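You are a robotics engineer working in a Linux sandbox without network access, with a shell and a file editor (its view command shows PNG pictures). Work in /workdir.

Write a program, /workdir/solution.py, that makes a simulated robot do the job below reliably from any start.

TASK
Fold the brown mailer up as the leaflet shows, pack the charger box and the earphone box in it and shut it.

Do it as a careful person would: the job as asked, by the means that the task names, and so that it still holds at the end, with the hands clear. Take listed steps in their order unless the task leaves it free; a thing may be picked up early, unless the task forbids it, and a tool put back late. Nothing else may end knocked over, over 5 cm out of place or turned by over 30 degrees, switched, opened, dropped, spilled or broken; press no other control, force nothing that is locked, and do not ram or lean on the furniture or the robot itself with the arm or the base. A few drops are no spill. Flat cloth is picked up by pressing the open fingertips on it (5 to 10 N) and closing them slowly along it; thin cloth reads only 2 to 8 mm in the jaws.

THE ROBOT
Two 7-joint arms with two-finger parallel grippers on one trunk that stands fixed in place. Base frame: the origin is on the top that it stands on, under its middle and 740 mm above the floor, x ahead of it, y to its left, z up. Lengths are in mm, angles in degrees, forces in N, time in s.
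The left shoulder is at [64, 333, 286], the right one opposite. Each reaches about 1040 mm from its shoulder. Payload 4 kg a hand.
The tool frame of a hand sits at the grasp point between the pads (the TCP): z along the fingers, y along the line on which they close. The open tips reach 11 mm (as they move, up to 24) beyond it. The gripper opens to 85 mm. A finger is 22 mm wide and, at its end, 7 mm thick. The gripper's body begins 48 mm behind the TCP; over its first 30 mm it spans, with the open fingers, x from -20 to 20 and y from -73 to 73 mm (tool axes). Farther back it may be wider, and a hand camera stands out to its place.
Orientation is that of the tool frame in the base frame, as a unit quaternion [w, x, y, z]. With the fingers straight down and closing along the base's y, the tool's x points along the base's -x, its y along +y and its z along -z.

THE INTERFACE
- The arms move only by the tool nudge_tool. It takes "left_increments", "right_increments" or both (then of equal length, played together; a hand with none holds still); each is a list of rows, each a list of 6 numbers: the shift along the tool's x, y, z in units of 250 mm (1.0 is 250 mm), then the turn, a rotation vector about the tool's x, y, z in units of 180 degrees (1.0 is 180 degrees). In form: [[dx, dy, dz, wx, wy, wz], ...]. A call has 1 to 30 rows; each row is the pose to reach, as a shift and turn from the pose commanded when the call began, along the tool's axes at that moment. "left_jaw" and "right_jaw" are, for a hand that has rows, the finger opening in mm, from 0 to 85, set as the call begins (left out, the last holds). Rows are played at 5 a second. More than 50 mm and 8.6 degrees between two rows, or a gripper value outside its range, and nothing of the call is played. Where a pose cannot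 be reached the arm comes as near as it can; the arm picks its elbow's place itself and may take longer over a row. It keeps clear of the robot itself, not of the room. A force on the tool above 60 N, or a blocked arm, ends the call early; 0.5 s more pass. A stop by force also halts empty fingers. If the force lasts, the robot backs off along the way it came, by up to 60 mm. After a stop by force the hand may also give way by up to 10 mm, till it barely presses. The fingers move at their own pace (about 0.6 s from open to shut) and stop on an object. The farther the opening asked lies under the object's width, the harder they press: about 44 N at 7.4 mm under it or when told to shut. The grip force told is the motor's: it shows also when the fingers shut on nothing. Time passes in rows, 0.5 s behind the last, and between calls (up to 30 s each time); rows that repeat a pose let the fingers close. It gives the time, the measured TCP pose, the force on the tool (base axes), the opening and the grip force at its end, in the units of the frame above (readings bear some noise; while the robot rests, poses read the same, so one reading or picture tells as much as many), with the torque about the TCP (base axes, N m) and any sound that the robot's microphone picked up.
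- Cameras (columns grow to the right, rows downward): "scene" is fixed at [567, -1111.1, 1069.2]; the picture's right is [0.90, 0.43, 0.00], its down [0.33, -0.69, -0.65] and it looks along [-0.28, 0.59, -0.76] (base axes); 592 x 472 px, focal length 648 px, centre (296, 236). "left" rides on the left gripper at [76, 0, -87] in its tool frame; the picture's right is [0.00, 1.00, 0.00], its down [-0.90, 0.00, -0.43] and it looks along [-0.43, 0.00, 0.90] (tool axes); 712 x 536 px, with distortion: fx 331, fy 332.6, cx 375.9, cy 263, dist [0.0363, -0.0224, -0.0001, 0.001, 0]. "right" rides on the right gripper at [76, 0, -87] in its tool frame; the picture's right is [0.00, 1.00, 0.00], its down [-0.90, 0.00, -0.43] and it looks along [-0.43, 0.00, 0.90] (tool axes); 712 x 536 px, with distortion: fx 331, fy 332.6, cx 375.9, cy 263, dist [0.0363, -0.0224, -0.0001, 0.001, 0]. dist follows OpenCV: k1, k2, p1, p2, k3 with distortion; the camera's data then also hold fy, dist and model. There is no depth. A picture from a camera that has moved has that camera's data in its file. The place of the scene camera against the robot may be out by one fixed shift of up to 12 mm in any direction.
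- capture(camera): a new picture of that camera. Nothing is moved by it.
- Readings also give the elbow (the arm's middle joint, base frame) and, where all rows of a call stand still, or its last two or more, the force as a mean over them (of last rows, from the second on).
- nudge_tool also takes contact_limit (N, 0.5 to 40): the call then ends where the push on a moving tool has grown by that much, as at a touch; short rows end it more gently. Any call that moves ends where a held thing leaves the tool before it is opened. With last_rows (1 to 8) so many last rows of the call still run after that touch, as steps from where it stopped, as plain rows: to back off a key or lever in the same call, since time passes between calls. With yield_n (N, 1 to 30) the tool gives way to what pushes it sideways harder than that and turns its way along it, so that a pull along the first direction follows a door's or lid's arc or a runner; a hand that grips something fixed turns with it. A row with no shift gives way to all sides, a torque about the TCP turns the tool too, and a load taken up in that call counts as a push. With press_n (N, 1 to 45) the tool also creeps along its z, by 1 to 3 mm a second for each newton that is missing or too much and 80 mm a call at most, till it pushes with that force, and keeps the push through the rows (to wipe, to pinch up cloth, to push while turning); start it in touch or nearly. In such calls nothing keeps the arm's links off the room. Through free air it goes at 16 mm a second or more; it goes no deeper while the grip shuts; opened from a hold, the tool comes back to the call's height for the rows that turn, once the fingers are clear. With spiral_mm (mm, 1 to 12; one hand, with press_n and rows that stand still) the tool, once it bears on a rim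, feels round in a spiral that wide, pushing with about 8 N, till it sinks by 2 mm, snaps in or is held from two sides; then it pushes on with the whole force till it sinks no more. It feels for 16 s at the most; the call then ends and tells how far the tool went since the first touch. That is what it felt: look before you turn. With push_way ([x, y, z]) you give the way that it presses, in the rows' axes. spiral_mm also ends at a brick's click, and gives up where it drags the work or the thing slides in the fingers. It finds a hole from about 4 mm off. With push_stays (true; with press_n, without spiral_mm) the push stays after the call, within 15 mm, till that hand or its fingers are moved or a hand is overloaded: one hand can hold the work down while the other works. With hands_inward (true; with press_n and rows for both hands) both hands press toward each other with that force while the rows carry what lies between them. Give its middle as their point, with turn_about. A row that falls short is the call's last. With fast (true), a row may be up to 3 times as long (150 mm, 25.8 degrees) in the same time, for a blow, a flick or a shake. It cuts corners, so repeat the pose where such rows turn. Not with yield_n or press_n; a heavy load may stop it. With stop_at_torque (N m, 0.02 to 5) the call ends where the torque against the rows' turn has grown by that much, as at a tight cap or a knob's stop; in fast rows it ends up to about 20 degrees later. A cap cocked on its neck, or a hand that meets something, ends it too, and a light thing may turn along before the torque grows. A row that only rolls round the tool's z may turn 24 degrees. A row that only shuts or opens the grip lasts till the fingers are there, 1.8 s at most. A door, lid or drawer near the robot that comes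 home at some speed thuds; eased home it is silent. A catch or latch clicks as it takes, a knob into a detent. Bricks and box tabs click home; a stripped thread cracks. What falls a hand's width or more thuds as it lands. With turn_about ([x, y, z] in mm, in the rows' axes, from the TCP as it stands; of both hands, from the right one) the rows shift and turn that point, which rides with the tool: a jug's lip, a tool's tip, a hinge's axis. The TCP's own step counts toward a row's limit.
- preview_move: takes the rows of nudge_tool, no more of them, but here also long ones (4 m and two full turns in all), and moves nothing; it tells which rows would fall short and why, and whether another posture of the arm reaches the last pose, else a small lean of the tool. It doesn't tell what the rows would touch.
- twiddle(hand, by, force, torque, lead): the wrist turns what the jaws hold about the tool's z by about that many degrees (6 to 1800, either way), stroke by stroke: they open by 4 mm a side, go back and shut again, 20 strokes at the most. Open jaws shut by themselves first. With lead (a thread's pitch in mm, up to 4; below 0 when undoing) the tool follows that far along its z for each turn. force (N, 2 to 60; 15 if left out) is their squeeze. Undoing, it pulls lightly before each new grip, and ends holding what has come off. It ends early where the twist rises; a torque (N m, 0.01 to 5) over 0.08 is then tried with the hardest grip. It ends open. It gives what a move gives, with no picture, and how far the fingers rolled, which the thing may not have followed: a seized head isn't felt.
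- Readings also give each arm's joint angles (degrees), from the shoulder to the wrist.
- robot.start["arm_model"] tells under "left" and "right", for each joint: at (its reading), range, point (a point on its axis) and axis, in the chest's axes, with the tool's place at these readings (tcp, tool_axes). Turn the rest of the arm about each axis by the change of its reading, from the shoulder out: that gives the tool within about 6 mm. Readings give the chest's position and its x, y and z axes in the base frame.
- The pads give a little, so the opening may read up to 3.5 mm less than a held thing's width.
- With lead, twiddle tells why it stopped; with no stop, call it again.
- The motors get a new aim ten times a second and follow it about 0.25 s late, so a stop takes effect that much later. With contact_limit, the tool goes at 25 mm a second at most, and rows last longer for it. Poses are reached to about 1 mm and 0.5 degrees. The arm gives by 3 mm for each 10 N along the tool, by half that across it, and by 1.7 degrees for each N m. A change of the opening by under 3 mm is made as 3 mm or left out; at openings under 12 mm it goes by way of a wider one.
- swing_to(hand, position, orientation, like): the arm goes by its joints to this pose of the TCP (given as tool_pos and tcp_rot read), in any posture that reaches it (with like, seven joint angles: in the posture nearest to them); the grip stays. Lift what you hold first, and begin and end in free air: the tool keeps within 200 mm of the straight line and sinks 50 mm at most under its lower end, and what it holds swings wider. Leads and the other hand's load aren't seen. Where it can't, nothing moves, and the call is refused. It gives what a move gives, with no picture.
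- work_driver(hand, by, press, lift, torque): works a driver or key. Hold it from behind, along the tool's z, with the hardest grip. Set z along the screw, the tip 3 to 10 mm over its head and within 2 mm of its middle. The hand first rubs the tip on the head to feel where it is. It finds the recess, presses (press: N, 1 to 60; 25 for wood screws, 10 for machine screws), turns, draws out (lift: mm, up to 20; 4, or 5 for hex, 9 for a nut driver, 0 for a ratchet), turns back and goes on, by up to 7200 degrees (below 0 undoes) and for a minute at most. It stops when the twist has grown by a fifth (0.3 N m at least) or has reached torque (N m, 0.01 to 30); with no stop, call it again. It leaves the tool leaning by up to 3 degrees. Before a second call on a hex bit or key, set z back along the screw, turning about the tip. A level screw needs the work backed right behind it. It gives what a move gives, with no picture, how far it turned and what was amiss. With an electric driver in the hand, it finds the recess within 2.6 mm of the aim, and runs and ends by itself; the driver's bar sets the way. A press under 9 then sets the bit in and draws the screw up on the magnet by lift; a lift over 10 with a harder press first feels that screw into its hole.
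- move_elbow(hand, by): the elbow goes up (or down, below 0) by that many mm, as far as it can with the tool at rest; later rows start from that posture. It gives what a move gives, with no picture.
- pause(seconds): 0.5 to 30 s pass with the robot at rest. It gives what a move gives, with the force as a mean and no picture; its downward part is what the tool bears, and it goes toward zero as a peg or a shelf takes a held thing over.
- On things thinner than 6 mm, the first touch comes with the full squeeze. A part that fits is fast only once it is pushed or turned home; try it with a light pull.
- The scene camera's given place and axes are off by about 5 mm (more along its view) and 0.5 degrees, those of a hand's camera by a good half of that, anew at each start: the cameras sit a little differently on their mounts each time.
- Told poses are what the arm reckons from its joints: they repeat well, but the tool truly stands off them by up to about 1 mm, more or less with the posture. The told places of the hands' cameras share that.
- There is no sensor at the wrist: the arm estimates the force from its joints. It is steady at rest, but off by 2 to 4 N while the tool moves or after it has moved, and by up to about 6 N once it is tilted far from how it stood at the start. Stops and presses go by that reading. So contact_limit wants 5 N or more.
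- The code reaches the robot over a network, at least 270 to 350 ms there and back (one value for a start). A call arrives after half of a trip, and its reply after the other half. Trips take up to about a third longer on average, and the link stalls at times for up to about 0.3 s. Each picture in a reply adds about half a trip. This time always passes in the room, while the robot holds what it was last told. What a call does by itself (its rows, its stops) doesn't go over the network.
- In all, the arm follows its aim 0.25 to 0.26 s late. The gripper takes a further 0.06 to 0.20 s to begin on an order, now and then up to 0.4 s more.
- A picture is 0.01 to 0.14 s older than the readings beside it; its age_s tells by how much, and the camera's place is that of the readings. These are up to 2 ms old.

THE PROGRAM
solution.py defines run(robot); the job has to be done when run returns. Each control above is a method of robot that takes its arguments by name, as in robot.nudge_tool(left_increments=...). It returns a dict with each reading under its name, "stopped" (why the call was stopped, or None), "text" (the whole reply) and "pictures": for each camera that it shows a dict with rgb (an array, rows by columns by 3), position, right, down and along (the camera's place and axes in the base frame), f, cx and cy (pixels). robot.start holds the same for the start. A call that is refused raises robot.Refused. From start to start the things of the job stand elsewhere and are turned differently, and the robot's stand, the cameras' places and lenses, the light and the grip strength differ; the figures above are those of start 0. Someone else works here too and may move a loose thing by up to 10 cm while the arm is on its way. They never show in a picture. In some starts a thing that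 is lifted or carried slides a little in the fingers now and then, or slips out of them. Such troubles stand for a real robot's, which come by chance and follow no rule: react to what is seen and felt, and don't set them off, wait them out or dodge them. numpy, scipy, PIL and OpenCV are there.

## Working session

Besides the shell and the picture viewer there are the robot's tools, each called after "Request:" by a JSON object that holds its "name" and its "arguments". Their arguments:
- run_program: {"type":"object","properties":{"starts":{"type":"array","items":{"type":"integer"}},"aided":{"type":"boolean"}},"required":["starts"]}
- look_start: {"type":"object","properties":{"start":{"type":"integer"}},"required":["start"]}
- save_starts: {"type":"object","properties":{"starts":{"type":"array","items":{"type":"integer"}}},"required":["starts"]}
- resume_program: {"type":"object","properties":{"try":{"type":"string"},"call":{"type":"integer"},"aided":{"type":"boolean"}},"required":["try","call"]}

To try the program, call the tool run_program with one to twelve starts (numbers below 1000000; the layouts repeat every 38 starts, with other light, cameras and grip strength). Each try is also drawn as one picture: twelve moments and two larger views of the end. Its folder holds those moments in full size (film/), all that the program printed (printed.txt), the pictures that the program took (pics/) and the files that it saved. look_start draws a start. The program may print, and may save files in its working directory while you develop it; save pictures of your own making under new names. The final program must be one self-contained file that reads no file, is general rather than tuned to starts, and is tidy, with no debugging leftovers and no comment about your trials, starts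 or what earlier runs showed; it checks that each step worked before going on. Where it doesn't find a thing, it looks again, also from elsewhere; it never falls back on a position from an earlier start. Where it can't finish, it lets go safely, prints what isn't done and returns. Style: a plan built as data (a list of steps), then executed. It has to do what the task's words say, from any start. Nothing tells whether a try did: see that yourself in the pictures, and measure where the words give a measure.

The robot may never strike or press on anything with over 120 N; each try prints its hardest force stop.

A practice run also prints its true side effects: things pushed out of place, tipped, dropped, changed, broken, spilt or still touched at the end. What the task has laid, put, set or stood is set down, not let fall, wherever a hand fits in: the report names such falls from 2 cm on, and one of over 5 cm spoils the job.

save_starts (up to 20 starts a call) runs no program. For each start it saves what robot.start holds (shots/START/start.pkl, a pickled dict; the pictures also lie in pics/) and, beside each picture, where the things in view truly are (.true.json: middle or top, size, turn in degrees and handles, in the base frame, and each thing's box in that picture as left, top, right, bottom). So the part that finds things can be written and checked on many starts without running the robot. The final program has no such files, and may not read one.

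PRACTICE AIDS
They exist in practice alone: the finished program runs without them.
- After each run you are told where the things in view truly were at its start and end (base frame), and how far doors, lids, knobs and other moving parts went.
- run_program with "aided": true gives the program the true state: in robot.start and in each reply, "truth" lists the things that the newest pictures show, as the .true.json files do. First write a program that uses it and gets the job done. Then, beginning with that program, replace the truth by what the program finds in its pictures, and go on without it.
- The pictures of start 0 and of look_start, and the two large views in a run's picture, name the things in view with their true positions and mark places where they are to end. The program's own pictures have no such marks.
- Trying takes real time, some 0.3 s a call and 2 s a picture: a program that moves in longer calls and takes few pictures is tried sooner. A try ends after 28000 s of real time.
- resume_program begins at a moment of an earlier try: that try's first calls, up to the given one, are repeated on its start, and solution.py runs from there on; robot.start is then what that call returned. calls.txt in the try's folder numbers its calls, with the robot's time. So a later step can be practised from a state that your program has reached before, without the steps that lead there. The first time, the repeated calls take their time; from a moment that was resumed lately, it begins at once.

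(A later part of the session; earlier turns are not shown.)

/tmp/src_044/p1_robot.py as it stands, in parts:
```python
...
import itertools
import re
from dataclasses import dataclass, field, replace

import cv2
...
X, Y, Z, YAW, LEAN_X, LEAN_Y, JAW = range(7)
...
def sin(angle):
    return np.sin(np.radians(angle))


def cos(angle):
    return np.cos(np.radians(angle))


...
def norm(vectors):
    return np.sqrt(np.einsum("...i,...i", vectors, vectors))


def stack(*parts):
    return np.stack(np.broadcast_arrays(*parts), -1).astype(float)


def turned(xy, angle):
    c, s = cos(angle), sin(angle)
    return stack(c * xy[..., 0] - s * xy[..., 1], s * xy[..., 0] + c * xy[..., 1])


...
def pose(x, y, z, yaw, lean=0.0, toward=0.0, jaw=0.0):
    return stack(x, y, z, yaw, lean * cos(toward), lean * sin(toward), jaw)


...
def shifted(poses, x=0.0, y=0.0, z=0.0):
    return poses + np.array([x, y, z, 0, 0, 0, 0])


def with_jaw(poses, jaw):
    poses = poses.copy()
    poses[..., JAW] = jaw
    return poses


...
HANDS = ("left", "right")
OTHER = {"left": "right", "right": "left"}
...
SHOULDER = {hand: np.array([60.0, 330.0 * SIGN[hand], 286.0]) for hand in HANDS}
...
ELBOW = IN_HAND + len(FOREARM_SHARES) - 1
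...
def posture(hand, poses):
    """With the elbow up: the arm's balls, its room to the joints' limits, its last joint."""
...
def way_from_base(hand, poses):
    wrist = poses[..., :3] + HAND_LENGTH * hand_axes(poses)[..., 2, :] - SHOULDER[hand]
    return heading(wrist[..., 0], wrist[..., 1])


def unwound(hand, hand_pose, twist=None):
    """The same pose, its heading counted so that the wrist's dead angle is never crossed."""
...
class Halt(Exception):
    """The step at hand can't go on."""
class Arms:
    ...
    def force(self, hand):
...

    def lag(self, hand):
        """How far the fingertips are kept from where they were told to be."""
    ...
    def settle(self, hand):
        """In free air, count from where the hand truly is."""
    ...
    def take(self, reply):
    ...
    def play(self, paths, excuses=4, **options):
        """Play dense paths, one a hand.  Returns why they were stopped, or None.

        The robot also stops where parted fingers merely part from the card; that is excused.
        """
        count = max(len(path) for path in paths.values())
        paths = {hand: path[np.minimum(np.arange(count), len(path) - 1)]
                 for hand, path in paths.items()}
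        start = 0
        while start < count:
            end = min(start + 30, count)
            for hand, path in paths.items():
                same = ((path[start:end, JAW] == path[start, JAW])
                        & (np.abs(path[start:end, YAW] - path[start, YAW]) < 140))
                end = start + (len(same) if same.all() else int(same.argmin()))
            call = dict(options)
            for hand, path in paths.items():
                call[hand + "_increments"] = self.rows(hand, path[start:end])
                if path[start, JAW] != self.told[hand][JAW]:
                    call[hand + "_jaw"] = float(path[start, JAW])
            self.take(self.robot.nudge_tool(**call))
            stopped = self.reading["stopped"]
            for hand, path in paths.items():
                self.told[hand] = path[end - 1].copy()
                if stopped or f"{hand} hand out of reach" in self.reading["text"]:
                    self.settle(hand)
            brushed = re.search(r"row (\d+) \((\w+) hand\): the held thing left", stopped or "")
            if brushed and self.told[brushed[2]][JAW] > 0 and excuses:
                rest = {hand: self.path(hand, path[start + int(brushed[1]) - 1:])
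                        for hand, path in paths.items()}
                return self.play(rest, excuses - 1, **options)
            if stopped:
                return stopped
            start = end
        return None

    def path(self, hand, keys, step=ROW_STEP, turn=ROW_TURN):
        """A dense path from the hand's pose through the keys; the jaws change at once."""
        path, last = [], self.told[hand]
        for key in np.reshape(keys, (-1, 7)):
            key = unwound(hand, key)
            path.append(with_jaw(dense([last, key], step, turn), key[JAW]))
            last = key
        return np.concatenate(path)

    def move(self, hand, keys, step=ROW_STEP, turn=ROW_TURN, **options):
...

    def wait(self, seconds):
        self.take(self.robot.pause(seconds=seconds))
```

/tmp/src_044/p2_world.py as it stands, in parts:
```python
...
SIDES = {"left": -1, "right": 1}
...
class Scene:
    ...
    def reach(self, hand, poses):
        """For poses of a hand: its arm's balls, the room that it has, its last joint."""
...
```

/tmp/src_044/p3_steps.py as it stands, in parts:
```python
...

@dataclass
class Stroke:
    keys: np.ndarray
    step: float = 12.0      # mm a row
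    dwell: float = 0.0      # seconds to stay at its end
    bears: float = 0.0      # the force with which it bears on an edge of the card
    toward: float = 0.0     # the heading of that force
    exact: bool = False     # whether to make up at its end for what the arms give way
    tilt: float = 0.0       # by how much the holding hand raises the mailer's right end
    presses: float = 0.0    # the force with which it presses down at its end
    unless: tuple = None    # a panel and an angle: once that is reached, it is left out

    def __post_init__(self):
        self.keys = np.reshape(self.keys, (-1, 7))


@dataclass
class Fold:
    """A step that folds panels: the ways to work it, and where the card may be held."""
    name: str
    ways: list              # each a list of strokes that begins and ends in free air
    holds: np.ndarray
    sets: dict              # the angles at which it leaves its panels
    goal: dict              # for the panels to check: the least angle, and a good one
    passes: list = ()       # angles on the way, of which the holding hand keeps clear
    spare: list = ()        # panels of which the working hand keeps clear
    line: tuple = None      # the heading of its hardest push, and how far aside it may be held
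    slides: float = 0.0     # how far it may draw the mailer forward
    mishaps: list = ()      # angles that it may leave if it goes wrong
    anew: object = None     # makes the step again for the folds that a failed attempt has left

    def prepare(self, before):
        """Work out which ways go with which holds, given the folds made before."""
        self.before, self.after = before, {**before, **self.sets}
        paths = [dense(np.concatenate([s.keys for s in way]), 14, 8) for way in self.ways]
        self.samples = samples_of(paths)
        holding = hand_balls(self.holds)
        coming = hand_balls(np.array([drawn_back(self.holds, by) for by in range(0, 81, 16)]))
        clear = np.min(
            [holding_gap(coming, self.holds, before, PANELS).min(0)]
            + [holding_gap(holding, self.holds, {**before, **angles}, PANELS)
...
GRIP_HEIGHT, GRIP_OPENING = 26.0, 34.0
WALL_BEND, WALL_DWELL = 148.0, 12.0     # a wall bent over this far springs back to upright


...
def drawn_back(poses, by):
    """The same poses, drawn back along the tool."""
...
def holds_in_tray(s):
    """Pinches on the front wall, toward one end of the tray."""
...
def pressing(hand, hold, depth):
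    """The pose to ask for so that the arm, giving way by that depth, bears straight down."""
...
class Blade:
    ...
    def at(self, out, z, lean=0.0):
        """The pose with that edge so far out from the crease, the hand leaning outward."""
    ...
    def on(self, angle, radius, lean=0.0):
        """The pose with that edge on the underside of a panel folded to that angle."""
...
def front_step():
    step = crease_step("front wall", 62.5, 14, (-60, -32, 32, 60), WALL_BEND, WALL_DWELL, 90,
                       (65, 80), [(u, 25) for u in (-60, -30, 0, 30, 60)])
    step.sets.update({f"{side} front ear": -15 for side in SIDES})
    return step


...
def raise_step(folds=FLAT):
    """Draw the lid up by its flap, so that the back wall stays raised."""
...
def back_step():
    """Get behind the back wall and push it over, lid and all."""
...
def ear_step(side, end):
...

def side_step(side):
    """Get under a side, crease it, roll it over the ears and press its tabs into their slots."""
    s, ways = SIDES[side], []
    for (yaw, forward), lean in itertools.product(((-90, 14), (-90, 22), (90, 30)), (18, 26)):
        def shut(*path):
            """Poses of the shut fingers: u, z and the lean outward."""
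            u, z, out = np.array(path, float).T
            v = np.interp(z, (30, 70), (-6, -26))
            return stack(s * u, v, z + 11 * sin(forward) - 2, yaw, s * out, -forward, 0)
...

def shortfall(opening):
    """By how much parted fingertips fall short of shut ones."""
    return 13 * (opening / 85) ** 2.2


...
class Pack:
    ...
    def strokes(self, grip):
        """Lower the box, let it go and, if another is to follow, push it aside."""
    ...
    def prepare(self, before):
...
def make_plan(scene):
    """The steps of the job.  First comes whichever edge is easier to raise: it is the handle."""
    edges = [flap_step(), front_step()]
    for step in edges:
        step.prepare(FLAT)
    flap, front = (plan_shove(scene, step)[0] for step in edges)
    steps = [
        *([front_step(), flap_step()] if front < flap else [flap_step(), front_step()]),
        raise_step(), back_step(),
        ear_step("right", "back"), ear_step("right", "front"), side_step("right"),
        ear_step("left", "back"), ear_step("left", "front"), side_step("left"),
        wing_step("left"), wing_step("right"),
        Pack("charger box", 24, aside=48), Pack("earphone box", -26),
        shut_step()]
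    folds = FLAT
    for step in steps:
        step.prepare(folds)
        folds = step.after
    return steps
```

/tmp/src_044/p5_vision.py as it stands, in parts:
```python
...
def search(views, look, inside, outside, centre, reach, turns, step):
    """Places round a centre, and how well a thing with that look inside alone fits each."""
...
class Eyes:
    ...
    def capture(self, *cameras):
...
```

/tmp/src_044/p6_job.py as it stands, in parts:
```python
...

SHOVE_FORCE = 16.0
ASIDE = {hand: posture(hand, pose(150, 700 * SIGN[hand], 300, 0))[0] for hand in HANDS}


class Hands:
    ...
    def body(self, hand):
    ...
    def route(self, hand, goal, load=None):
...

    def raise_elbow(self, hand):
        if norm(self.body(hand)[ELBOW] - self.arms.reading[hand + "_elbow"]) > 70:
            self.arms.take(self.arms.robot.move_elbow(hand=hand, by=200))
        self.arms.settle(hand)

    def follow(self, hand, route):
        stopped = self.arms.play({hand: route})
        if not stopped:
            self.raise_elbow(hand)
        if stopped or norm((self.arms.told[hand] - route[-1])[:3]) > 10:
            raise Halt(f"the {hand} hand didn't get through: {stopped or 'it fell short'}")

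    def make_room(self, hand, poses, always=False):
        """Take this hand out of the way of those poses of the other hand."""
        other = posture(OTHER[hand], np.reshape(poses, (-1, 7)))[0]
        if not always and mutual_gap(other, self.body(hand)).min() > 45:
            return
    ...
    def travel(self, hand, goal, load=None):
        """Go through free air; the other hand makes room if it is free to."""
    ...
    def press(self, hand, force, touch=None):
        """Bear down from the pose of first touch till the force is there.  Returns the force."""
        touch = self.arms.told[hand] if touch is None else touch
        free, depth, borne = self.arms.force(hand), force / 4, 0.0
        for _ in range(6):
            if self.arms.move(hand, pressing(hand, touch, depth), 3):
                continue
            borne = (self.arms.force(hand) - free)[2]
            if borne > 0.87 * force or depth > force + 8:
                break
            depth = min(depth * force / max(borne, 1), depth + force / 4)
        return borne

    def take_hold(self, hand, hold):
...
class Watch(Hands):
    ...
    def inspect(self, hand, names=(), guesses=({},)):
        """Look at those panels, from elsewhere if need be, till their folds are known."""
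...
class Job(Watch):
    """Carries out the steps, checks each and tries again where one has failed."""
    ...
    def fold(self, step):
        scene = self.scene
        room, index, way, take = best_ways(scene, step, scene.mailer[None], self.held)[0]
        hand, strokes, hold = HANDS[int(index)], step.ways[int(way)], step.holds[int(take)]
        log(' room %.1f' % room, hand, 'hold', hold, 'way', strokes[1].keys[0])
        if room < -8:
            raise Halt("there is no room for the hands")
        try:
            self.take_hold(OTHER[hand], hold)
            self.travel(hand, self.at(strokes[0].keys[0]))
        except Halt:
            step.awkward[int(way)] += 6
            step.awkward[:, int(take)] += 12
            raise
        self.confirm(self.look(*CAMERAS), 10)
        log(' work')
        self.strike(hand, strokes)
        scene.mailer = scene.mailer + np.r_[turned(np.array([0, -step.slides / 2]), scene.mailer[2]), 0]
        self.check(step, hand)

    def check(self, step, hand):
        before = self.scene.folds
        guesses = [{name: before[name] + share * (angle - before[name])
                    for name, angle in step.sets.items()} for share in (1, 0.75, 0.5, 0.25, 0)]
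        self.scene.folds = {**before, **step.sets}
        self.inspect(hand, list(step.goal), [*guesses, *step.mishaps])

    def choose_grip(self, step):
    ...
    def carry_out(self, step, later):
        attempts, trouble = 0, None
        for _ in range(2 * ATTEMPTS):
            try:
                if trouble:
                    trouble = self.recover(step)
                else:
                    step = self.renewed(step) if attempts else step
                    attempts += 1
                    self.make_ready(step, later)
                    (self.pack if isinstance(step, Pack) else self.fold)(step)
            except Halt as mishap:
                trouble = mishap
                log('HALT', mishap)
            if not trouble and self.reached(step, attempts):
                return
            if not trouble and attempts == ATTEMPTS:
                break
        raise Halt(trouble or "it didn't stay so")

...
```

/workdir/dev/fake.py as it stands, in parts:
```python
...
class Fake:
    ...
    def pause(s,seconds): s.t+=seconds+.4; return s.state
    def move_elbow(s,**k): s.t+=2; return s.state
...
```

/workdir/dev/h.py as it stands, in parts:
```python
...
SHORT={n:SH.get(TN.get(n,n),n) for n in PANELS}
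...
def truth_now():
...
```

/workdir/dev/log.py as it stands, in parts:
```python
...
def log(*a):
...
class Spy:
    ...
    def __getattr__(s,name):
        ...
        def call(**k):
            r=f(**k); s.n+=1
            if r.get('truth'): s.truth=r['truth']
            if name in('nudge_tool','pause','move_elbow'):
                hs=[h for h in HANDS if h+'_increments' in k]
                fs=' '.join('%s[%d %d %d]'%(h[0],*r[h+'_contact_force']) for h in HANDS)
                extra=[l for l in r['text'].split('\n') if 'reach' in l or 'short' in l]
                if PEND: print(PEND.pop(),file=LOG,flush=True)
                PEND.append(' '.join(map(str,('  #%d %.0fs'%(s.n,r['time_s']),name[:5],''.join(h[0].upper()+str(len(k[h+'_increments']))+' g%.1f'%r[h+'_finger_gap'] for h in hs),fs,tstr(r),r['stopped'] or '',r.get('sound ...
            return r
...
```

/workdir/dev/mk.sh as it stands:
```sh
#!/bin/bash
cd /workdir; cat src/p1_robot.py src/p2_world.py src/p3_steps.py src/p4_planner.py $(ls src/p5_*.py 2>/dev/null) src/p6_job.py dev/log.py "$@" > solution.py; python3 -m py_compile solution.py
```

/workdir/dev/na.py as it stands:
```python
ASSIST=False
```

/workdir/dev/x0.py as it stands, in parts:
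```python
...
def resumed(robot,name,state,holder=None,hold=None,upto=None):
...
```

```bash
cd /workdir; cat > dev/x2.py <<'E'
def run(robot):
    J,S=resumed(robot,'044_start78',168,'right',[-52,-56.5,26,180,-36,0,34],1)
    step=side_step('right'); step.prepare({**J.scene.folds,'back wall':90,'flap':45})
    [SPY.capture(camera=c) for c in ('left','right','scene')]; SPY.pause(seconds=0.5)
    J.scene.mailer=truth_now()['mailer']+[-0.3,-0.3,-0.4]
    here=J.arms.told['left']; A=J.arms
    way=min(step.ways,key=lambda w:norm((unwound('left',J.at(w[4].keys[-1]))-here)[3:6]))
    A.move('left',J.at(np.array([way[3].keys[-1],way[3].keys[0]])),20)
    def show(t): T=truth_now(); log('   ',t,' '.join('%s=%.1f'%(SHORT[n],T['folds'][n]) for n in ('back wall','lid','right wing','right back ear','front wall')))
    for dv,dwell in ((0,10),(-10,10),(0,0)):
        A.move('left',J.at(way[0].keys),28); A.move('left',J.at(shifted(way[1].keys,y=dv)),14); show('pushed')
        if dwell: A.wait(dwell); show('dwelt')
        A.move('left',J.at(way[2].keys),22); show('off')
        for t in (2,3,5,10): A.wait(t); show('+%d'%t)
E
dev/mk.sh dev/na.py dev/h.py dev/x0.py dev/x2.py
```

```text
(no output)
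```

Request:
{"name": "resume_program", "arguments": {"try": "044_start78", "call": 187, "aided": true}}

```text
start 78: the program ran to its end; ended at 589 s after 28 calls; force stops 0; side effects: ml box front is still touched; picture: runs/047_start78/film.png
truly, at the start (base frame, mm): brown mailer middle [239.0, 397.0, 2.0], turned -151.0 degrees; charger box middle [516.0, 734.0, 10.0], turned 68.0 degrees; brown mailer inside top [240.0, 394.0, 3.0], turned -151.0 degrees; mailer leaflet middle [406.0, 46.0, 133.0], turned -153.0 degrees; brown mailer left inner wall middle [412.0, 495.0, 2.0], turned to 0.0 degrees (shut 90.0, open 0.0); brown mailer left wall top middle [382.0, 478.0, 2.0], turned to 0.0 degrees (shut 90.0, open 0.0); brown mailer left front ear middle [301.0, 532.0, 2.0], turned to -0.0 degrees (shut 90.0, open 0.0); brown mailer left outer wall middle [352.0, 461.0, 2.0], turned to -0.0 degrees (shut 90.0, open 0.0); brown mailer tuck flap middle [364.0, 173.0, 2.0], turned to -0.0 degrees (shut 90.0, open 0.0); brown mailer left back ear middle [386.0, 380.0, 2.0], turned to 0.0 degrees (shut 90.0, open 0.0); brown mailer front wall middle [196.0, 474.0, 2.0], turned to 0.0 degrees (shut 90.0, open 0.0); brown mailer right lid wing middle [228.0, 191.0, 2.0], turned to 0.0 degrees (shut 90.0, open 0.0); brown mailer lid middle [324.0, 245.0, 2.0], turned to -0.0 degrees (shut 90.0, open 0.0); brown mailer left lid wing middle [420.0, 299.0, 2.0], turned to 0.0 degrees (shut 90.0, open 0.0); brown mailer back wall middle [282.0, 320.0, 2.0], turned to -0.0 degrees (shut 90.0, open 0.0); brown mailer right back ear middle [176.0, 263.0, 2.0], turned to 0.0 degrees (shut 90.0, open 0.0)
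truly, at the end (base frame, mm): brown mailer middle [361.0, 479.0, 2.0], turned 75.0 degrees; charger box middle [679.0, 720.0, 10.0], turned 0.0 degrees; brown mailer inside top [357.0, 480.0, 3.0], turned 75.0 degrees; earphone box middle [0.0, 170.0, 9.0], turned 25.0 degrees; brown mailer left front ear middle [389.0, 347.0, 32.0], turned to -12.8 degrees (shut 90.0, open 0.0); brown mailer front wall middle [415.0, 464.0, 33.0], turned to 90.3 degrees (shut 90.0, open 0.0); brown mailer left outer wall middle [326.0, 353.0, 2.0], turned to 0.5 degrees (shut 90.0, open 0.0); brown mailer right lid wing middle [315.0, 606.0, 118.0], turned to 1.3 degrees (shut 90.0, open 0.0); brown mailer left back ear middle [265.0, 381.0, 30.0], turned to -10.5 degrees (shut 90.0, open 0.0); brown mailer back wall middle [300.0, 495.0, 33.0], turned to 78.7 degrees (shut 90.0, open 0.0); brown mailer right inner wall middle [414.0, 671.0, 3.0], turned to 0.4 degrees (shut 90.0, open 0.0); brown mailer left inner wall middle [308.0, 287.0, 3.0], turned to 0.4 degrees (shut 90.0, open 0.0); brown mailer right wall top middle [405.0, 638.0, 2.0], turned to 0.3 degrees (shut 90.0, open 0.0); brown mailer left lid wing middle [256.0, 393.0, 118.0], turned to 0.3 degrees (shut 90.0, open 0.0); brown mailer right front ear middle [416.0, 563.0, 32.0], turned to 87.7 degrees (shut 90.0, open 0.0); brown mailer right back ear middle [350.0, 581.0, 36.0], turned to 87.2 degrees (shut 90.0, open 0.0)
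truly, parts that move: brown mailer left inner wall turns from 90 (shut) to 0 (open) degrees: 0 at the start, 0 to 0.4 on the way, 0.4 at the end; brown mailer left wall top turns from 90 (shut) to 0 (open) degrees: 0 at the start, 0 to 0.5 on the way, 0.5 at the end; brown mailer left front ear turns from 90 (shut) to 0 (open) degrees: -0 at the start, -12.9 to -0 on the way, -12.8 at the end; brown mailer left outer wall turns from 90 (shut) to 0 (open) degrees: -0 at the start, -0 to 0.8 on the way, 0.5 at the end; brown mailer tuck flap turns from 90 (shut) to 0 (open) degrees: -0 at the start, -0 to 43.8 on the way, 43.7 at the end; brown mailer left back ear turns from 90 (shut) to 0 (open) degrees: 0 at the start, -10.6 to 0 on the way, -10.5 at the end; brown mailer front wall turns from 90 (shut) to 0 (open) degrees: 0 at the start, 0 to 92.4 on the way, 90.3 at the end; brown mailer right lid wing turns from 90 (shut) to 0 (open) degrees: 0 at the start, 0 to 12.1 on the way, 1.3 at the end
```

```bash
cd /workdir; grep -v "^  #" runs/047_start78/log.txt | cut -c1-200
```

```text
    pushed B=92.4 Lid=6.9 Rw=7.7 Rbe=87.3 F=92.3
    dwelt B=92.4 Lid=6.6 Rw=7.4 Rbe=87.3 F=92.4
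    off B=85.4 Lid=1.3 Rw=1.3 Rbe=87.3 F=90.4
    +2 B=83.5 Lid=1.2 Rw=1.3 Rbe=87.3 F=90.4
    +3 B=82.2 Lid=1.1 Rw=1.3 Rbe=87.3 F=90.3
    +5 B=80.6 Lid=1.0 Rw=1.3 Rbe=87.3 F=90.4
    +10 B=78.9 Lid=1.0 Rw=1.3 Rbe=87.3 F=90.3
    pushed B=92.5 Lid=10.3 Rw=11.9 Rbe=87.3 F=92.4
    dwelt B=92.5 Lid=10.3 Rw=12.1 Rbe=87.3 F=92.4
    off B=85.0 Lid=1.3 Rw=1.5 Rbe=87.3 F=90.4
    +2 B=83.1 Lid=1.1 Rw=1.5 Rbe=87.3 F=90.3
    +3 B=81.8 Lid=1.1 Rw=1.4 Rbe=87.3 F=90.3
    +5 B=80.3 Lid=1.0 Rw=1.4 Rbe=87.3 F=90.3
    +10 B=78.5 Lid=1.0 Rw=1.4 Rbe=87.2 F=90.3
    pushed B=92.4 Lid=6.4 Rw=7.4 Rbe=87.2 F=92.4
    off B=85.3 Lid=1.3 Rw=1.3 Rbe=87.2 F=90.3
    +2 B=83.2 Lid=1.2 Rw=1.3 Rbe=87.2 F=90.4
    +3 B=81.8 Lid=1.1 Rw=1.3 Rbe=87.2 F=90.4
    +5 B=80.6 Lid=1.0 Rw=1.3 Rbe=87.2 F=90.3
    +10 B=78.7 Lid=1.0 Rw=1.3 Rbe=87.2 F=90.3
```

```bash
cd /workdir; for r in 044_start78 044_start112; do awk '/== back wall/{f=1} /== right side/{f=0} f' runs/$r/log.txt | grep "^  #\|==" | sed -E 's/^  (#[0-9]+ [0-9]+s) (\w+) *([LR][0-9]+)?.* (B=[0-9]+) (F=[0-9]+).*(Rbe=[-0-9]+).*/\1 \3 \4 \5 \6 |/' | tail -n +12 | cut -c1-60 | tr '\n' ' '; echo; done;  awk '/== front wall/{f=1} /== right back ear/{f=0} f' runs/044_start78/log.txt | grep "^  #" | grep "F=" | sed -E 's/^  (#[0-9]+ [0-9]+s) .* (F=[0-9]+).*/\1 \2/' | awk '{printf "%s %s; ", $2,$3}'
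```

```text
#134 336s L1 B=141 F=87 Rbe=-9 | #135 338s L1 B=144 F=87 Rbe=-15 | #136 350s  B=146 F=87 Rbe=-24 | #137 354s L14 B=87 F=87 Rbe=-10 | #138 359s L17 B=87 F=87 Rbe=-10 | == right back ear   #141 362s nudge R6 g61.9 l[-1 -1 -1] r[-1 0 -1] M363,479,2   #142 364s nudge R3 g61.9 l[-1 -1 -1] r[0 0 -1] M363,479,2    #143 367s nudge L10 g0.0 l[1 -1 0] r[0 0 -1] M363,479,2 y7   #144 372s nudge R20 g33.9 l[1 0 -1] r[0 -2 -1] M363,479,2    #145 374s nudge R5 g33.9 l[1 0 -1] r[0 -1 0] M363,479,2 y7   #146 375s nudge R1 g2.8 l[1 0 -1] r[-1 -1 0] M362,479,2 y7 #147 378s L11 B=83 F=89 Rbe=-10 | #151 382s L4 B=82 F=89 Rbe=-10 | #152 388s L25 B=78 F=89 Rbe=153 | #153 391s  B=78 F=89 Rbe=153 | #154 395s L17 B=78 F=89 Rbe=87 | #155 399s L13 B=78 F=89 Rbe=87 | == right front ear   #158 405s nudge L17 g0.0 l[0 -1 0] r[0 0 -1] M362,479,2 y7 #162 409s L4 B=77 F=89 Rbe=87 | #163 414s L18 B=77 F=89 Rbe=87 | #164 416s  B=77 F=89 Rbe=87 | #165 419s L9 B=77 F=89 Rbe=87 | #166 423s L13 B=77 F=89 Rbe=87 | 
  #138 321s nudge R1 g0.0 l[0 3 32] r[3 12 14] M278,-243,2 y   #139 322s nudge R1 g0.0 l[0 3 32] r[3 13 15] M278,-243,2 y   #140 335s pause  l[0 3 32] r[3 8 7] M277,-244,2 y-32 t0 B=   #141 339s nudge R14 g0.0 l[0 2 32] r[1 3 0] M277,-244,2 y-   #142 342s nudge R14 g0.0 l[0 2 32] r[1 1 0] M277,-244,2 y-   #143 344s move_  l[0 2 32] r[2 1 0] M277,-244,2 y-32 t0 B= == right back ear #146 347s L6 B=90 F=87 Rbe=-18 | #147 348s L3 B=90 F=87 Rbe=-18 |   #148 354s nudge L22 g34.0 l[0 0 -1] r[2 1 0] M277,-244,2 y   #149 356s nudge L5 g34.0 l[0 0 -1] r[2 1 0] M277,-244,2 y-   #150 357s nudge L1 g3.2 l[0 0 0] r[2 1 0] M278,-243,2 y-32 #151 360s R11 B=86 F=89 Rbe=-18 | #155 364s R4 B=85 F=89 Rbe=-18 | #156 370s R25 B=79 F=89 Rbe=147 | #157 372s  B=77 F=89 Rbe=147 | #158 377s R17 B=77 F=89 Rbe=83 |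 #159 380s R11 B=77 F=89 Rbe=83 | #160 382s  B=77 F=89 Rbe=83 | == right front ear #163 386s R9 B=77 F=89 Rbe=83 | #167 390s R4 B=77 F=89 Rbe=83 | #168 394s R18 B=78 F=89 Rbe=83 | #169 397s  B=78 F=89 Rbe=83 | #170 400s R9 B=78 F=89 Rbe=83 | #171 402s R7 B=78 F=89 Rbe=83 | 
166s F=38; 168s F=14; 170s F=14; 174s F=141; 176s F=145; 188s F=147; 192s F=87; 194s F=87; 197s F=87; 199s F=87; 202s F=87; 205s F=87; 207s F=87; 209s F=87; 213s F=87; 217s F=87; 219s F=87; 223s F=87; 226s F=87; 228s F=87; 232s F=87; 234s F=87; 237s F=87; 241s F=87; 242s F=87; 245s F=87; 247s F=87; 248s F=90; 251s F=90; 256s F=90; 259s F=87; 261s F=87; 264s F=87; 269s F=87; 271s F=87; 273s F=87; 275s F=87; 277s F=87; 279s F=87; 280s F=87; 285s F=87; 289s F=87; 290s F=87; 296s F=87; 301s F=87; 304s F=87; 305s F=87; 307s F=87; 310s F=87; 313s F=87; 314s F=87; 316s F=87; 318s F=87; 320s F=87; 322s F=87; 323s F=87; 328s F=87; 331s F=87; 335s F=87; 336s F=87; 338s F=87; 350s F=87; 354s F=87; 359s F=87; 
```

```bash
cd /workdir; cp -r src /tmp/src_047; python3 - <<'E'
import re
def sub(f,a,b,n=1):
    s=open(f).read(); assert s.count(a)==n,(f,a,s.count(a)); open(f,'w').write(s.replace(a,b))
f='src/p1_robot.py'
sub(f,'''        The robot also stops where parted fingers merely part from the card; that is excused.
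''','''        Excused are a row that falls a little short and parted fingers that part from the card.
''')
sub(f,'''            stopped = self.reading["stopped"]
            for hand, path in paths.items():
                self.told[hand] = path[end - 1].copy()
                if stopped or f"{hand} hand out of reach" in self.reading["text"]:
                    self.settle(hand)
            brushed = re.search(r"row (\\d+) \\((\\w+) hand\\): the held thing left", stopped or "")
            if brushed and self.told[brushed[2]][JAW] > 0 and excuses:
                rest = {hand: self.path(hand, path[start + int(brushed[1]) - 1:])
                        for hand, path in paths.items()}
                return self.play(rest, excuses - 1, **options)
            if stopped:
                return stopped
            start = end
        return None
''','''            stopped = self.reading["stopped"]
            short = re.search(r"(\\w+) hand out of reach[^:]*: row (\\d+)", self.reading["text"])
            for hand, path in paths.items():
                self.told[hand] = path[end - 1].copy()
            for hand in HANDS if "force" in (stopped or "") else paths if stopped or short else ():
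                self.settle(hand)
            brushed = re.search(r"row (\\d+) \\((\\w+) hand\\): the held thing left", stopped or "")
            if brushed and self.told[brushed[2]][JAW] > 0 and excuses:
                return self.play_on(paths, start + int(brushed[1]) - 1, excuses, options)
            if stopped:
                return stopped
            if short:
                row = start + int(short[2])
                missed = max(norm((self.told[hand] - path[row - 1])[:3]) for hand, path in paths.items())
                if missed > 12 or row < count and not excuses:
                    return f"the {short[1]} hand couldn't reach that far"
                return self.play_on(paths, row, excuses, options) if row < count else None
            start = end
        return None

    def play_on(self, paths, row, excuses, options):
        rest = {hand: self.path(hand, path[row:]) for hand, path in paths.items()}
        return self.play(rest, excuses - 1, **options)
''')
sub(f,'''    def wait(self, seconds):
''','''    def raise_elbow(self, hand):
        """Keep the arm in the posture that the plans count on."""
        joints = np.array(self.reading[hand + "_joint angles"])
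        if abs(joints[2]) > 35 and abs(joints[1]) < 18:
            # With the upper arm upright, the first joint takes over what the third has turned.
            joints[:3] = joints[0] - joints[2], joints[1] * cos(joints[2]), 0
            with suppress(self.robot.Refused):
                self.take(self.robot.swing_to(
                    hand=hand, position=self.reading[hand + "_tool_pos"],
                    orientation=self.reading[hand + "_tcp_rot"], like=joints.tolist()))
        if norm(posture(hand, self.told[hand])[0][ELBOW] - self.reading[hand + "_elbow"]) > 70:
            self.take(self.robot.move_elbow(hand=hand, by=200))
        self.settle(hand)

    def wait(self, seconds):
''')
sub(f,'''import re
from dataclasses''','''import re
from contextlib import suppress
from dataclasses''')

f='src/p6_job.py'
sub(f,'''    def raise_elbow(self, hand):
        if norm(self.body(hand)[ELBOW] - self.arms.reading[hand + "_elbow"]) > 70:
            self.arms.take(self.arms.robot.move_elbow(hand=hand, by=200))
        self.arms.settle(hand)

    def follow(self, hand, route):
        stopped = self.arms.play({hand: route})
        if not stopped:
            self.raise_elbow(hand)
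        if stopped or norm((self.arms.told[hand] - route[-1])[:3]) > 10:
            raise Halt(f"the {hand} hand didn't get through: {stopped or 'it fell short'}")
''','''    def follow(self, hand, route):
        """Play a route; a long swing round the arm's base is made in parts."""
        swing = np.abs(way_from_base(hand, route) - way_from_base(hand, self.arms.told[hand]))
        parts = swing // (swing.max() / (swing.max() // 65 + 1) + 1)
        for part in np.split(route, np.flatnonzero(np.diff(parts)) + 1):
            stopped = self.arms.play({hand: part})
            if not stopped:
                self.arms.raise_elbow(hand)
            if stopped or norm((self.arms.told[hand] - part[-1])[:3]) > 10:
                raise Halt(f"the {hand} hand didn't get through: {stopped or 'it fell short'}")
''')
sub(f,"                self.raise_elbow(hand)\n","                arms.raise_elbow(hand)\n")
sub(f,'''        free, depth, borne = self.arms.force(hand), force / 4, 0.0
        for _ in range(6):
            if self.arms.move(hand, pressing(hand, touch, depth), 3):
                continue
            borne = (self.arms.force(hand) - free)[2]
            if borne > 0.87 * force or depth > force + 8:
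                break
            depth = min(depth * force / max(borne, 1), depth + force / 4)
        return borne
''','''        free, depth = self.arms.force(hand), force / 4
        for _ in range(6):
            stopped = self.arms.move(hand, pressing(hand, touch, depth), 3)
            borne, slack = (self.arms.force(hand) - free)[2], MOST_LAG - norm(self.arms.lag(hand))
            if stopped:
                depth -= 3
            elif borne > 0.87 * force or slack < 3 or depth > force + 8:
                break
            else:
                depth += min(depth * (force / max(borne, 1) - 1), force / 4, slack)
        return borne
''')
sub(f,'''SHOVE_FORCE = 16.0
''','''SHOVE_FORCE = 16.0
MOST_LAG = 28.0             # an arm that is held farther from its aim counts as blocked
''')
sub(f,'''        try:
            self.take_hold(OTHER[hand], hold)
            self.travel(hand, self.at(strokes[0].keys[0]))
        except Halt:
            step.awkward[int(way)] += 6
            step.awkward[:, int(take)] += 12
            raise
''','''        step.awkward[int(way)] += 6         # should it come to another attempt, vary it
        step.awkward[:, int(take)] += 12
        self.take_hold(OTHER[hand], hold)
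        self.travel(hand, self.at(strokes[0].keys[0]))
''')
sub(f,'''        before = self.scene.folds
        guesses = [{name: before[name] + share * (angle - before[name])
                    for name, angle in step.sets.items()} for share in (1, 0.75, 0.5, 0.25, 0)]
        self.scene.folds = {**before, **step.sets}
        self.inspect(hand, list(step.goal), [*guesses, *step.mishaps])
''','''        """See how far the step's panels have got."""
        guesses = [{name: step.before[name] + share * (angle - step.before[name])
                    for name, angle in step.sets.items()} for share in (1, 0.75, 0.5, 0.25, 0)]
        self.scene.folds = {**self.scene.folds, **step.sets}
        self.inspect(hand, list(step.goal), [*guesses, *step.mishaps])
''')
sub(f,'''        attempts, trouble = 0, None
''','''        attempts, trouble, reason = 0, None, "it didn't stay so"
''')
sub(f,'''                trouble = mishap
''','''                trouble = reason = mishap
''')
sub(f,'''        raise Halt(trouble or "it didn't stay so")''','''        raise Halt(reason)''')

f='src/p3_steps.py'
sub(f,'''WALL_BEND, WALL_DWELL = 148.0, 12.0     # a wall bent over this far springs back to upright
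''','''FRONT_BEND, FRONT_DWELL = 148.0, 12.0   # a wall bent over this far springs back to upright
BACK_BEND, BACK_DWELL = 151.5, 22.0     # the back wall needs more, for the lid weighs it back
''')
sub(f,"(-60, -32, 32, 60), WALL_BEND, WALL_DWELL, 90,","(-60, -32, 32, 60), FRONT_BEND, FRONT_DWELL, 90,")
s=open(f).read(); s=s.replace('WALL_BEND','BACK_BEND').replace('WALL_DWELL','BACK_DWELL')
i,j=s.index('def side_step(side):'),s.index('def shortfall(')
s=s[:i]+'''@dataclass
class Roller:
    """The hand as it works on one side, leaning forward to keep clear of the lid."""
    s: int
    yaw: float
    forward: float

    def shut(self, *path):
        """Poses of the shut fingers: u, z and the lean outward."""
        u, z, out = np.array(path, float).T
        v = np.interp(z, (30, 70), (-6, -26))
        return stack(self.s * u, v, z + 11 * sin(self.forward) - 2, self.yaw, self.s * out,
                     -self.forward, 0)

    def astride(self, *path):
        """Poses of the parted fingers: the outer tip's u and z, the lean, the opening."""
        u, z, out, jaw = np.array(path, float).T
        keys = self.shut(*zip(u - jaw / 2 * cos(out), z + jaw / 2 * sin(out), out))
        return drawn_back(with_jaw(keys, jaw), -shortfall(jaw)[:, None])

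    def upright(self):
        """Strokes that push the lid upright by its wing; else the back ear stands too high."""
        beside, behind, pushed = (pose(self.s * u, v, 128, self.yaw, 28, 90 - 90 * self.s)
                                  for u, v in ((205, 110), (120, 126), (120, 47)))
        start = shifted(beside, y=-90)
        return [Stroke([start, beside, shifted(behind, self.s * 30, 14), behind], 28),
                Stroke(pushed, 14),
                Stroke([shifted(pushed, y=36), shifted(beside, y=-20), start], 26)]

    def crease(self, lean):
        """Get under the side while the other hand tips it up, and bend it over the ears."""
        return self.upright() + [
            Stroke(self.shut((275, 70, lean), (262, 7, lean)), 25),
            Stroke(self.shut((229, 7, lean), (227, 18, lean)), 10, tilt=6.5 * self.s),
            Stroke(self.shut((208, 38, lean), (158, 90, lean), (125, 101, 18), (94, 102, 14),
                             (69, 92, 6), (54, 72, 0), (50, 54, 0), (49, 31, 0), (54, 19, 0)), 12, 3),
            Stroke(self.shut((48, 34, 0), (48, 70, 0), (70, 100, 8), (120, 112, 18),
                             (165, 115, 30)), 22)]

    def lock(self):
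        """Squeeze the creased side together and press its tabs into their slots."""
        top = self.shut((94, 80, 0), (94, 69, 0))
        return self.upright() + [
            Stroke(self.astride((189, 98, 35, 53))),
            Stroke(self.astride((151, 43, 35, 53), (128, 48, 30, 53), (112, 48, 22, 53),
                                (102, 46, 12, 53), (101, 25, 0, 53), (101, 11, 0, 53),
                                (101, 10, 0, 38), (101, 9, 0, 24)), 11),
            Stroke(self.shut((95.5, 8, 0))),
            Stroke(self.astride((110, 9, 0, 30), (110, 82, 0, 30)), 16),
            Stroke(top, 6, presses=34), Stroke(drawn_back(top[-1], 50), 20)]


def side_steps(side):
    """Fold in a side's ears, crease the side and lock it."""
    s, spare = SIDES[side], ["front wall", "lid", "flap"]
    rollers = [Roller(s, yaw, forward) for yaw, forward in ((-90, 14), (-90, 22), (90, 30))]
    outer, top, inner = (f"{side} {part}" for part in ("outer wall", "wall top", "inner wall"))
    return [
        ear_step(side, "back"), ear_step(side, "front"),
        Fold(f"{side} outer wall", [roller.crease(lean) for roller in rollers for lean in (18, 26)],
             holds_in_tray(-s), {outer: 43, top: 50, inner: 27}, {outer: (22, 30)}, spare=spare),
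        Fold(f"{side} inner wall", [roller.lock() for roller in rollers],
             holds_in_tray(-s), {outer: 90, top: 93, inner: 86}, {outer: (78, 78)}, spare=spare,
             mishaps=[{outer: 48, top: 45, inner: 60}])]


'''+s[j:]
s=s.replace('''        raise_step(), back_step(),
        ear_step("right", "back"), ear_step("right", "front"), side_step("right"),
        ear_step("left", "back"), ear_step("left", "front"), side_step("left"),
''','''        raise_step(), back_step(), *side_steps("right"), *side_steps("left"),
''')
open(f,'w').write(s)
E
grep -n "unless" src/*.py | cut -c1-150; cat src/p5_vision.py | sed -n '/^def fold_spreads/,/^def find_packed/p'
```

```text
src/p3_steps.py:16:    unless: tuple = None    # a panel and an angle: once that is reached, it is left out
src/p3_steps.py:189:                   unless=(name, 10)),
src/p6_job.py:183:            if stroke.unless and self.scene.folds[stroke.unless[0]] > stroke.unless[1]:
def fold_spreads(folds, loose):
    """How far each fold may be off; what lies flat or is locked in a rolled side stays so."""
    spreads = {name: 12.0 if name in loose else 4.0 * (outline[:, 2].max() > 8)
               for name, outline in outlines(folds).items()}
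    for side in SIDES:
        if folds[f"{side} outer wall"] > 78:
            locked = ("front ear", "back ear", "wall top", "inner wall", "outer wall")
            spreads.update({f"{side} {part}": 0.0 for part in locked})
            spreads[f"{side} outer wall"] = 12.0 * (f"{side} outer wall" in loose)
    if "lid" not in loose:
        spreads["lid"] /= 3
    return list(spreads.values())


def fit_card(views, place, folds, loose=()):
    """The mailer as the views show it near that place; the loose panels may be well off."""
    return align(views, MAILER, np.r_[place, list(folds.values())],
                 np.r_[6, 6, 2.5, fold_spreads(folds, loose)], (16, 11, 7, 5, 4))


def folds_of(fit):
    return dict(zip(NAMES, fit.state[3:]))


def read_card(views, place, folds, guesses):
    """The best fit for these guesses at the folds; the first is the likeliest."""
    fits = [fit_card(views, place, {**folds, **guess}, guess) for guess in guesses]
    scores = np.array([fit.score() + 4 * (fit is fits[0]) for fit in fits])
    best = fits[scores.argmax()]
    rivals = [np.abs(fit.state - best.state)[3:].max() > 15 for fit in fits]
    return replace(best, lead=scores.max() - scores[rivals].max(initial=-999))


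BOX_STARTS = [(0, 0), (0, -20), (0, 20), (-18, 0), (18, 0), (0, 90)]     # shift along it, turn


def find_packed(views, name, mailer, others):
```

```bash
cd /workdir; grep -h "out of reach" runs/*/log.txt | grep -v move_ | sed -E 's/.*nudge ([LR][0-9]+).* ((left|right) hand out of reach.*)/\1 \2/' | sed -E 's/short by [0-9.]+ mm and [0-9.]+/short/; s/lag.*//' | sed -E 's/[0-9]+/N/g' | sort | uniq -c | sort -rn | cut -c1-250 | head; cat dev/fake.py | head -60; cat /tmp/dryall.sh
```

```text
      8 RN right hand out of reach, approached as far as the arm can: row N (row N: joint N at its end (N is at the shoulder); short degrees)
      4 LN left hand out of reach, approached as far as the arm can: row N (row N: the arm would meet the robot's body; short degrees)
      1 LN right hand out of reach, approached as far as the arm can: row N (row N: joint N at its end (N is at the shoulder); short degrees)
      1 LN left hand out of reach, approached as far as the arm can: row N (row N: the arm would meet the other arm; short degrees)
      1 LN left hand out of reach, approached as far as the arm can: row N (row N: joint N at its end (N is at the shoulder); short degrees)
# dry run on a kinematic fake robot with a ray-cast world: python3 dev/fake.py K [blind]
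import sys,time,pickle,os,traceback
for f in ('p1_robot','p2_world','p3_steps','p4_planner','p5_vision','p6_job'): exec(compile(open(f'/workdir/src/{f}.py').read(),f,'exec'))
np.set_printoptions(precision=1,suppress=True,linewidth=200)
LAY=pickle.load(open('/workdir/dev/lay.pkl','rb'))
RAYS={}
class Fake:
    class Refused(Exception): pass
    def __init__(s,k,render=True):
        s.start=pickle.load(open(f'/workdir/shots/{k}/start.pkl','rb')); s.state={k:v for k,v in s.start.items() if k!='pictures'}; s.n=0; s.t=0; s.pics=0
        s.state['stopped']=None; s.state['text']=''; L=LAY[k]; s.cams=s.start['pictures']
        s.w=Scene(L['table'],L['leaflet'],L['brown mailer'].copy()); s.box={n:(L[n].copy(),0) for n in BOXES}; s.inhand=None; s.grip=None; s.render=render; s.lastpics=[]
        if render: s.start={**s.start,'pictures':{c:s.picture(c) for c in CAMERAS}}
    def pose(s,h): return pose_of(s.state[h+'_tool_pos'],s.state[h+'_tcp_rot'],0)
    def nudge_tool(s,**k):
        s.n+=1; st=s.state=dict(s.state); dt=0
        for h in HANDS:
            if h+'_increments' in k:
                rows=np.array(k[h+'_increments']); R=Rotation.from_quat(np.roll(st[h+'_tcp_rot'],-1)); dt=len(rows)*0.2+0.9; assert len(rows)<=30
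                d=np.diff(np.r_[np.zeros((1,6)),rows],axis=0); assert norm(d[:,:3]).max()*250<50, d
                rr=Rotation.from_rotvec(np.r_[np.zeros((1,3)),rows[:,3:]]*np.pi); assert np.degrees((rr[:-1].inv()*rr[1:]).magnitude()).max()<8.6, np.degrees((rr[:-1].inv()*rr[1:]).magnitude())
                if h+'_jaw' in k:
                    assert 0<=k[h+'_jaw']<=85
                    st[h+'_finger_gap']=max(k[h+'_jaw'],2); p=s.pose(h)
                    if k[h+'_jaw']==0:
                        for n,(b,z) in s.box.items():
                            if z==0 and p[Z]<20 and norm(p[:2]-b[:2])<40:
                                g=placed(np.array([0,0,-b[2]]),shifted(p,*-b[:2])); s.inhand=(h,n,g); st[h+'_finger_gap']=BOXES[n][1]-1
                        q=to_local(s.w.mailer,p[:3])
                        if abs(q[0])<5 and abs(q[2]-GRIP_HEIGHT)<3: s.grip=(h,q,p[YAW]-s.w.mailer[2])
                    else:
                        if s.grip and s.grip[0]==h: s.grip=None
                        if s.inhand and s.inhand[0]==h:
                            _,n,g=s.inhand; s.inhand=None; t=p[YAW]-g[YAW]; b=np.r_[p[:2]-turned(g,t),t]; q=to_local(s.w.mailer,b*[1,1,0])
                            s.box[n]=(np.r_[q[:2]+[22*(q[0]>0),0],t-s.w.mailer[2]],3) if (abs(q[:2])<TRAY[:2]).all() else (b,0)
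                st[h+'_tool_pos']=st[h+'_tool_pos']+R.apply(rows[-1,:3]*250)
                st[h+'_tcp_rot']=np.roll((R*rr[-1]).as_quat(),1)
                p=s.pose(h); b,room,j7=posture(h,p)
                if room<-10: log('   !! room',h,room,p)
                st[h+'_elbow']=b[ELBOW]; st[h+'_joint angles']=[0]*6+[SIGN[h]*j7]
                st[h+'_contact_force']=[0,0,HOLD_FORCE*(p[Z]<-3 or 50<p[Z]<72)]
                if s.grip and s.grip[0]==h and s.dragging:
                    t=p[YAW]-s.grip[2]; s.w.mailer=np.r_[p[:2]-turned(s.grip[1],t),t]
        s.t+=dt; return st
    dragging=False
    def pause(s,seconds): s.t+=seconds+.4; return s.state
    def move_elbow(s,**k): s.t+=2; return s.state
    def capture(s,camera):
        s.t+=.6; s.pics+=1; return {'pictures':{camera:s.picture(camera)} if s.render else {}}
    def picture(s,c):
        P=dict(s.cams[c])
        if c!='scene':
            R=Rotation.from_quat(np.roll(s.state[c+'_tcp_rot'],-1)).as_matrix()
            P.update(position=s.state[c+'_tool_pos']+R@[76,0,-87],right=R@[0,1,0],down=R@[-cos(25.5),0,-sin(25.5)],along=R@[-sin(25.5),0,cos(25.5)])
        H,W=P['rgb'].shape[:2]
        if c not in RAYS:
            K=np.array([[P['f'],0,P['cx']],[0,P.get('fy',P['f']),P['cy']],[0,0,1.]]); g=np.float32(stack(*np.meshgrid(np.arange(W),np.arange(H)))).reshape(-1,1,2)
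            u=cv2.undistortPoints(g,K,np.array(P.get('dist',np.zeros(5)),float)).reshape(H,W,2); RAYS[c]=np.float32(stack(u[...,0],u[...,1],1))
        A=np.float32([P['right'],P['down'],P['along']]); D=RAYS[c]@A; o=np.float32(P['position'])
        im=np.tile(np.float32([120,115,80]),(H,W,1)); zb=np.full((H,W),1e9,np.float32); v=View(c,P,np.zeros((0,4)),{c:np.zeros(6)})
#!/bin/bash
cd /workdir; export OMP_NUM_THREADS=1 OPENBLAS_NUM_THREADS=1
for k in "$@"; do timeout 3000 nice -n 19 python3 dev/fake.py $k blind > /tmp/dry/$k.txt 2>&1; done
```

```bash
cd /workdir; python3 - <<'E'
def sub(f,a,b,n=1):
    s=open(f).read(); assert s.count(a)==n,(f,a,s.count(a)); open(f,'w').write(s.replace(a,b))
f='src/p1_robot.py'
sub(f,'''            for hand in HANDS if "force" in (stopped or "") else paths if stopped or short else ():
                self.settle(hand)
''','''                if stopped or short:
                    self.settle(hand)
            if "force" in (stopped or ""):
                for hand in HANDS:
                    self.settle(hand)
''')
sub('dev/log.py',"if name in('nudge_tool','pause','move_elbow'):","if name=='swing_to': log('   SWING',k['hand'],np.array(k['like']),'->',np.array(r[k['hand']+'_joint angles']),np.array(r[k['hand']+'_tool_pos'])-k['position'],r['time_s'],r['stopped'])\n            if name in('nudge_tool','pause','move_elbow'):")
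E
cat > dev/x3.py <<'E'
def run(robot):
    global SPY
    SPY=Spy(robot); J=Job(SPY); A=J.arms; h='right'; x,y,_=SHOULDER[h]
    J.scene.table=np.array([0,3000,0.])
    A.move('left',pose(330,400,400,0,jaw=85))
    def show(t): log(t,np.array(A.reading[h+'_joint angles']),A.told[h],'elbow off',round(norm(J.body(h)[ELBOW]-A.reading[h+'_elbow'])))
    def P(way,out,z): return pose(x+out*cos(way),y+out*sin(way),z,way,jaw=85)
    for keys in ([P(20,450,250)],[P(60,420,300)],[P(40,280,250),P(0,260,230),P(-40,250,230),P(-80,270,230)],[P(-80,400,250)],[P(-60,230,170),P(-20,220,170),P(30,230,170),P(50,400,250)]):
        J.follow(h,A.path(h,keys)); show('done')
E
dev/mk.sh dev/na.py dev/h.py dev/x3.py; python3 -c "
import pickle,numpy as np;L=pickle.load(open('dev/lay.pkl','rb'));print(L[0]['leaflet'],L[0]['table'],L[1]['leaflet'],L[1]['table'])"
```

```text
[-223.33323603 -285.17843437   88.05414106] [  15.47104185 -291.99928087   89.32207673] [-203.31966037 -283.84741405  107.46218824] [  -0.72092317 -160.58229653   89.76873108]
```

Request:
{"name": "run_program", "arguments": {"starts": [81], "aided": true}}

```text
start 81: the program ran to its end; ended at 41 s after 14 calls; force stops 0; side effects: none; picture: runs/048_start81/film.png
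truly, at the start (base frame, mm): brown mailer middle [166.0, -28.0, 2.0], turned 92.0 degrees; charger box middle [210.0, -335.0, 10.0], turned -141.0 degrees; brown mailer inside top [162.0, -28.0, 3.0], turned 92.0 degrees; earphone box middle [13.0, 224.0, 9.0], turned -137.0 degrees; brown mailer right front ear middle [249.0, 95.0, 2.0], turned to -0.0 degrees (shut 90.0, open 0.0); brown mailer front wall middle [254.0, -25.0, 2.0], turned to 0.0 degrees (shut 90.0, open 0.0); brown mailer left front ear middle [257.0, -145.0, 2.0], turned to -0.0 degrees (shut 90.0, open 0.0); brown mailer right outer wall middle [162.0, 102.0, 2.0], turned to -0.0 degrees (shut 90.0, open 0.0); brown mailer right wall top middle [161.0, 137.0, 2.0], turned to 0.0 degrees (shut 90.0, open 0.0); brown mailer right inner wall middle [160.0, 171.0, 2.0], turned to 0.0 degrees (shut 90.0, open 0.0)
truly, at the end (base frame, mm): brown mailer middle [166.0, -28.0, 2.0], turned 92.0 degrees; charger box middle [210.0, -335.0, 10.0], turned -141.0 degrees; brown mailer inside top [162.0, -28.0, 3.0], turned 92.0 degrees; earphone box middle [13.0, 224.0, 9.0], turned -137.0 degrees; brown mailer front wall middle [254.0, -25.0, 2.0], turned to 0.0 degrees (shut 90.0, open 0.0); brown mailer left front ear middle [257.0, -145.0, 2.0], turned to -0.0 degrees (shut 90.0, open 0.0); brown mailer right front ear middle [249.0, 95.0, 2.0], turned to -0.0 degrees (shut 90.0, open 0.0); brown mailer left outer wall middle [170.0, -158.0, 2.0], turned to -0.0 degrees (shut 90.0, open 0.0); brown mailer right outer wall middle [162.0, 102.0, 2.0], turned to -0.0 degrees (shut 90.0, open 0.0); brown mailer left wall top middle [171.0, -193.0, 2.0], turned to 0.0 degrees (shut 90.0, open 0.0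); brown mailer right wall top middle [161.0, 137.0, 2.0], turned to 0.0 degrees (shut 90.0, open 0.0); brown mailer back wall middle [78.0, -31.0, 2.0], turned to -0.0 degrees (shut 90.0, open 0.0); brown mailer left inner wall middle [172.0, -227.0, 2.0], turned to 0.0 degrees (shut 90.0, open 0.0); brown mailer right inner wall middle [160.0, 171.0, 2.0], turned to 0.0 degrees (shut 90.0, open 0.0); brown mailer left back ear middle [83.0, -150.0, 2.0], turned to 0.0 degrees (shut 90.0, open 0.0); brown mailer right back ear middle [76.0, 89.0, 2.0], turned to 0.0 degrees (shut 90.0, open 0.0)
truly, parts that move: brown mailer right front ear turns from 90 (shut) to 0 (open) degrees: -0 at the start, -0 to -0 on the way, -0 at the end; brown mailer front wall turns from 90 (shut) to 0 (open) degrees: 0 at the start, 0 to 0 on the way, 0 at the end; brown mailer left front ear turns from 90 (shut) to 0 (open) degrees: -0 at the start, -0 to -0 on the way, -0 at the end; brown mailer right outer wall turns from 90 (shut) to 0 (open) degrees: -0 at the start, -0 to -0 on the way, -0 at the end; brown mailer right wall top turns from 90 (shut) to 0 (open) degrees: 0 at the start, 0 to 0 on the way, 0 at the end; brown mailer right inner wall turns from 90 (shut) to 0 (open) degrees: 0 at the start, 0 to 0 on the way, 0 at the end; brown mailer left inner wall turns from 90 (shut) to 0 (open) degrees: 0 at the start, 0 to 0 on the way, 0 at the end; brown mailer left wall top turns from 90 (shut) to 0 (open) degrees: 0 at the start, 0 to 0 on the way, 0 at the end
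```

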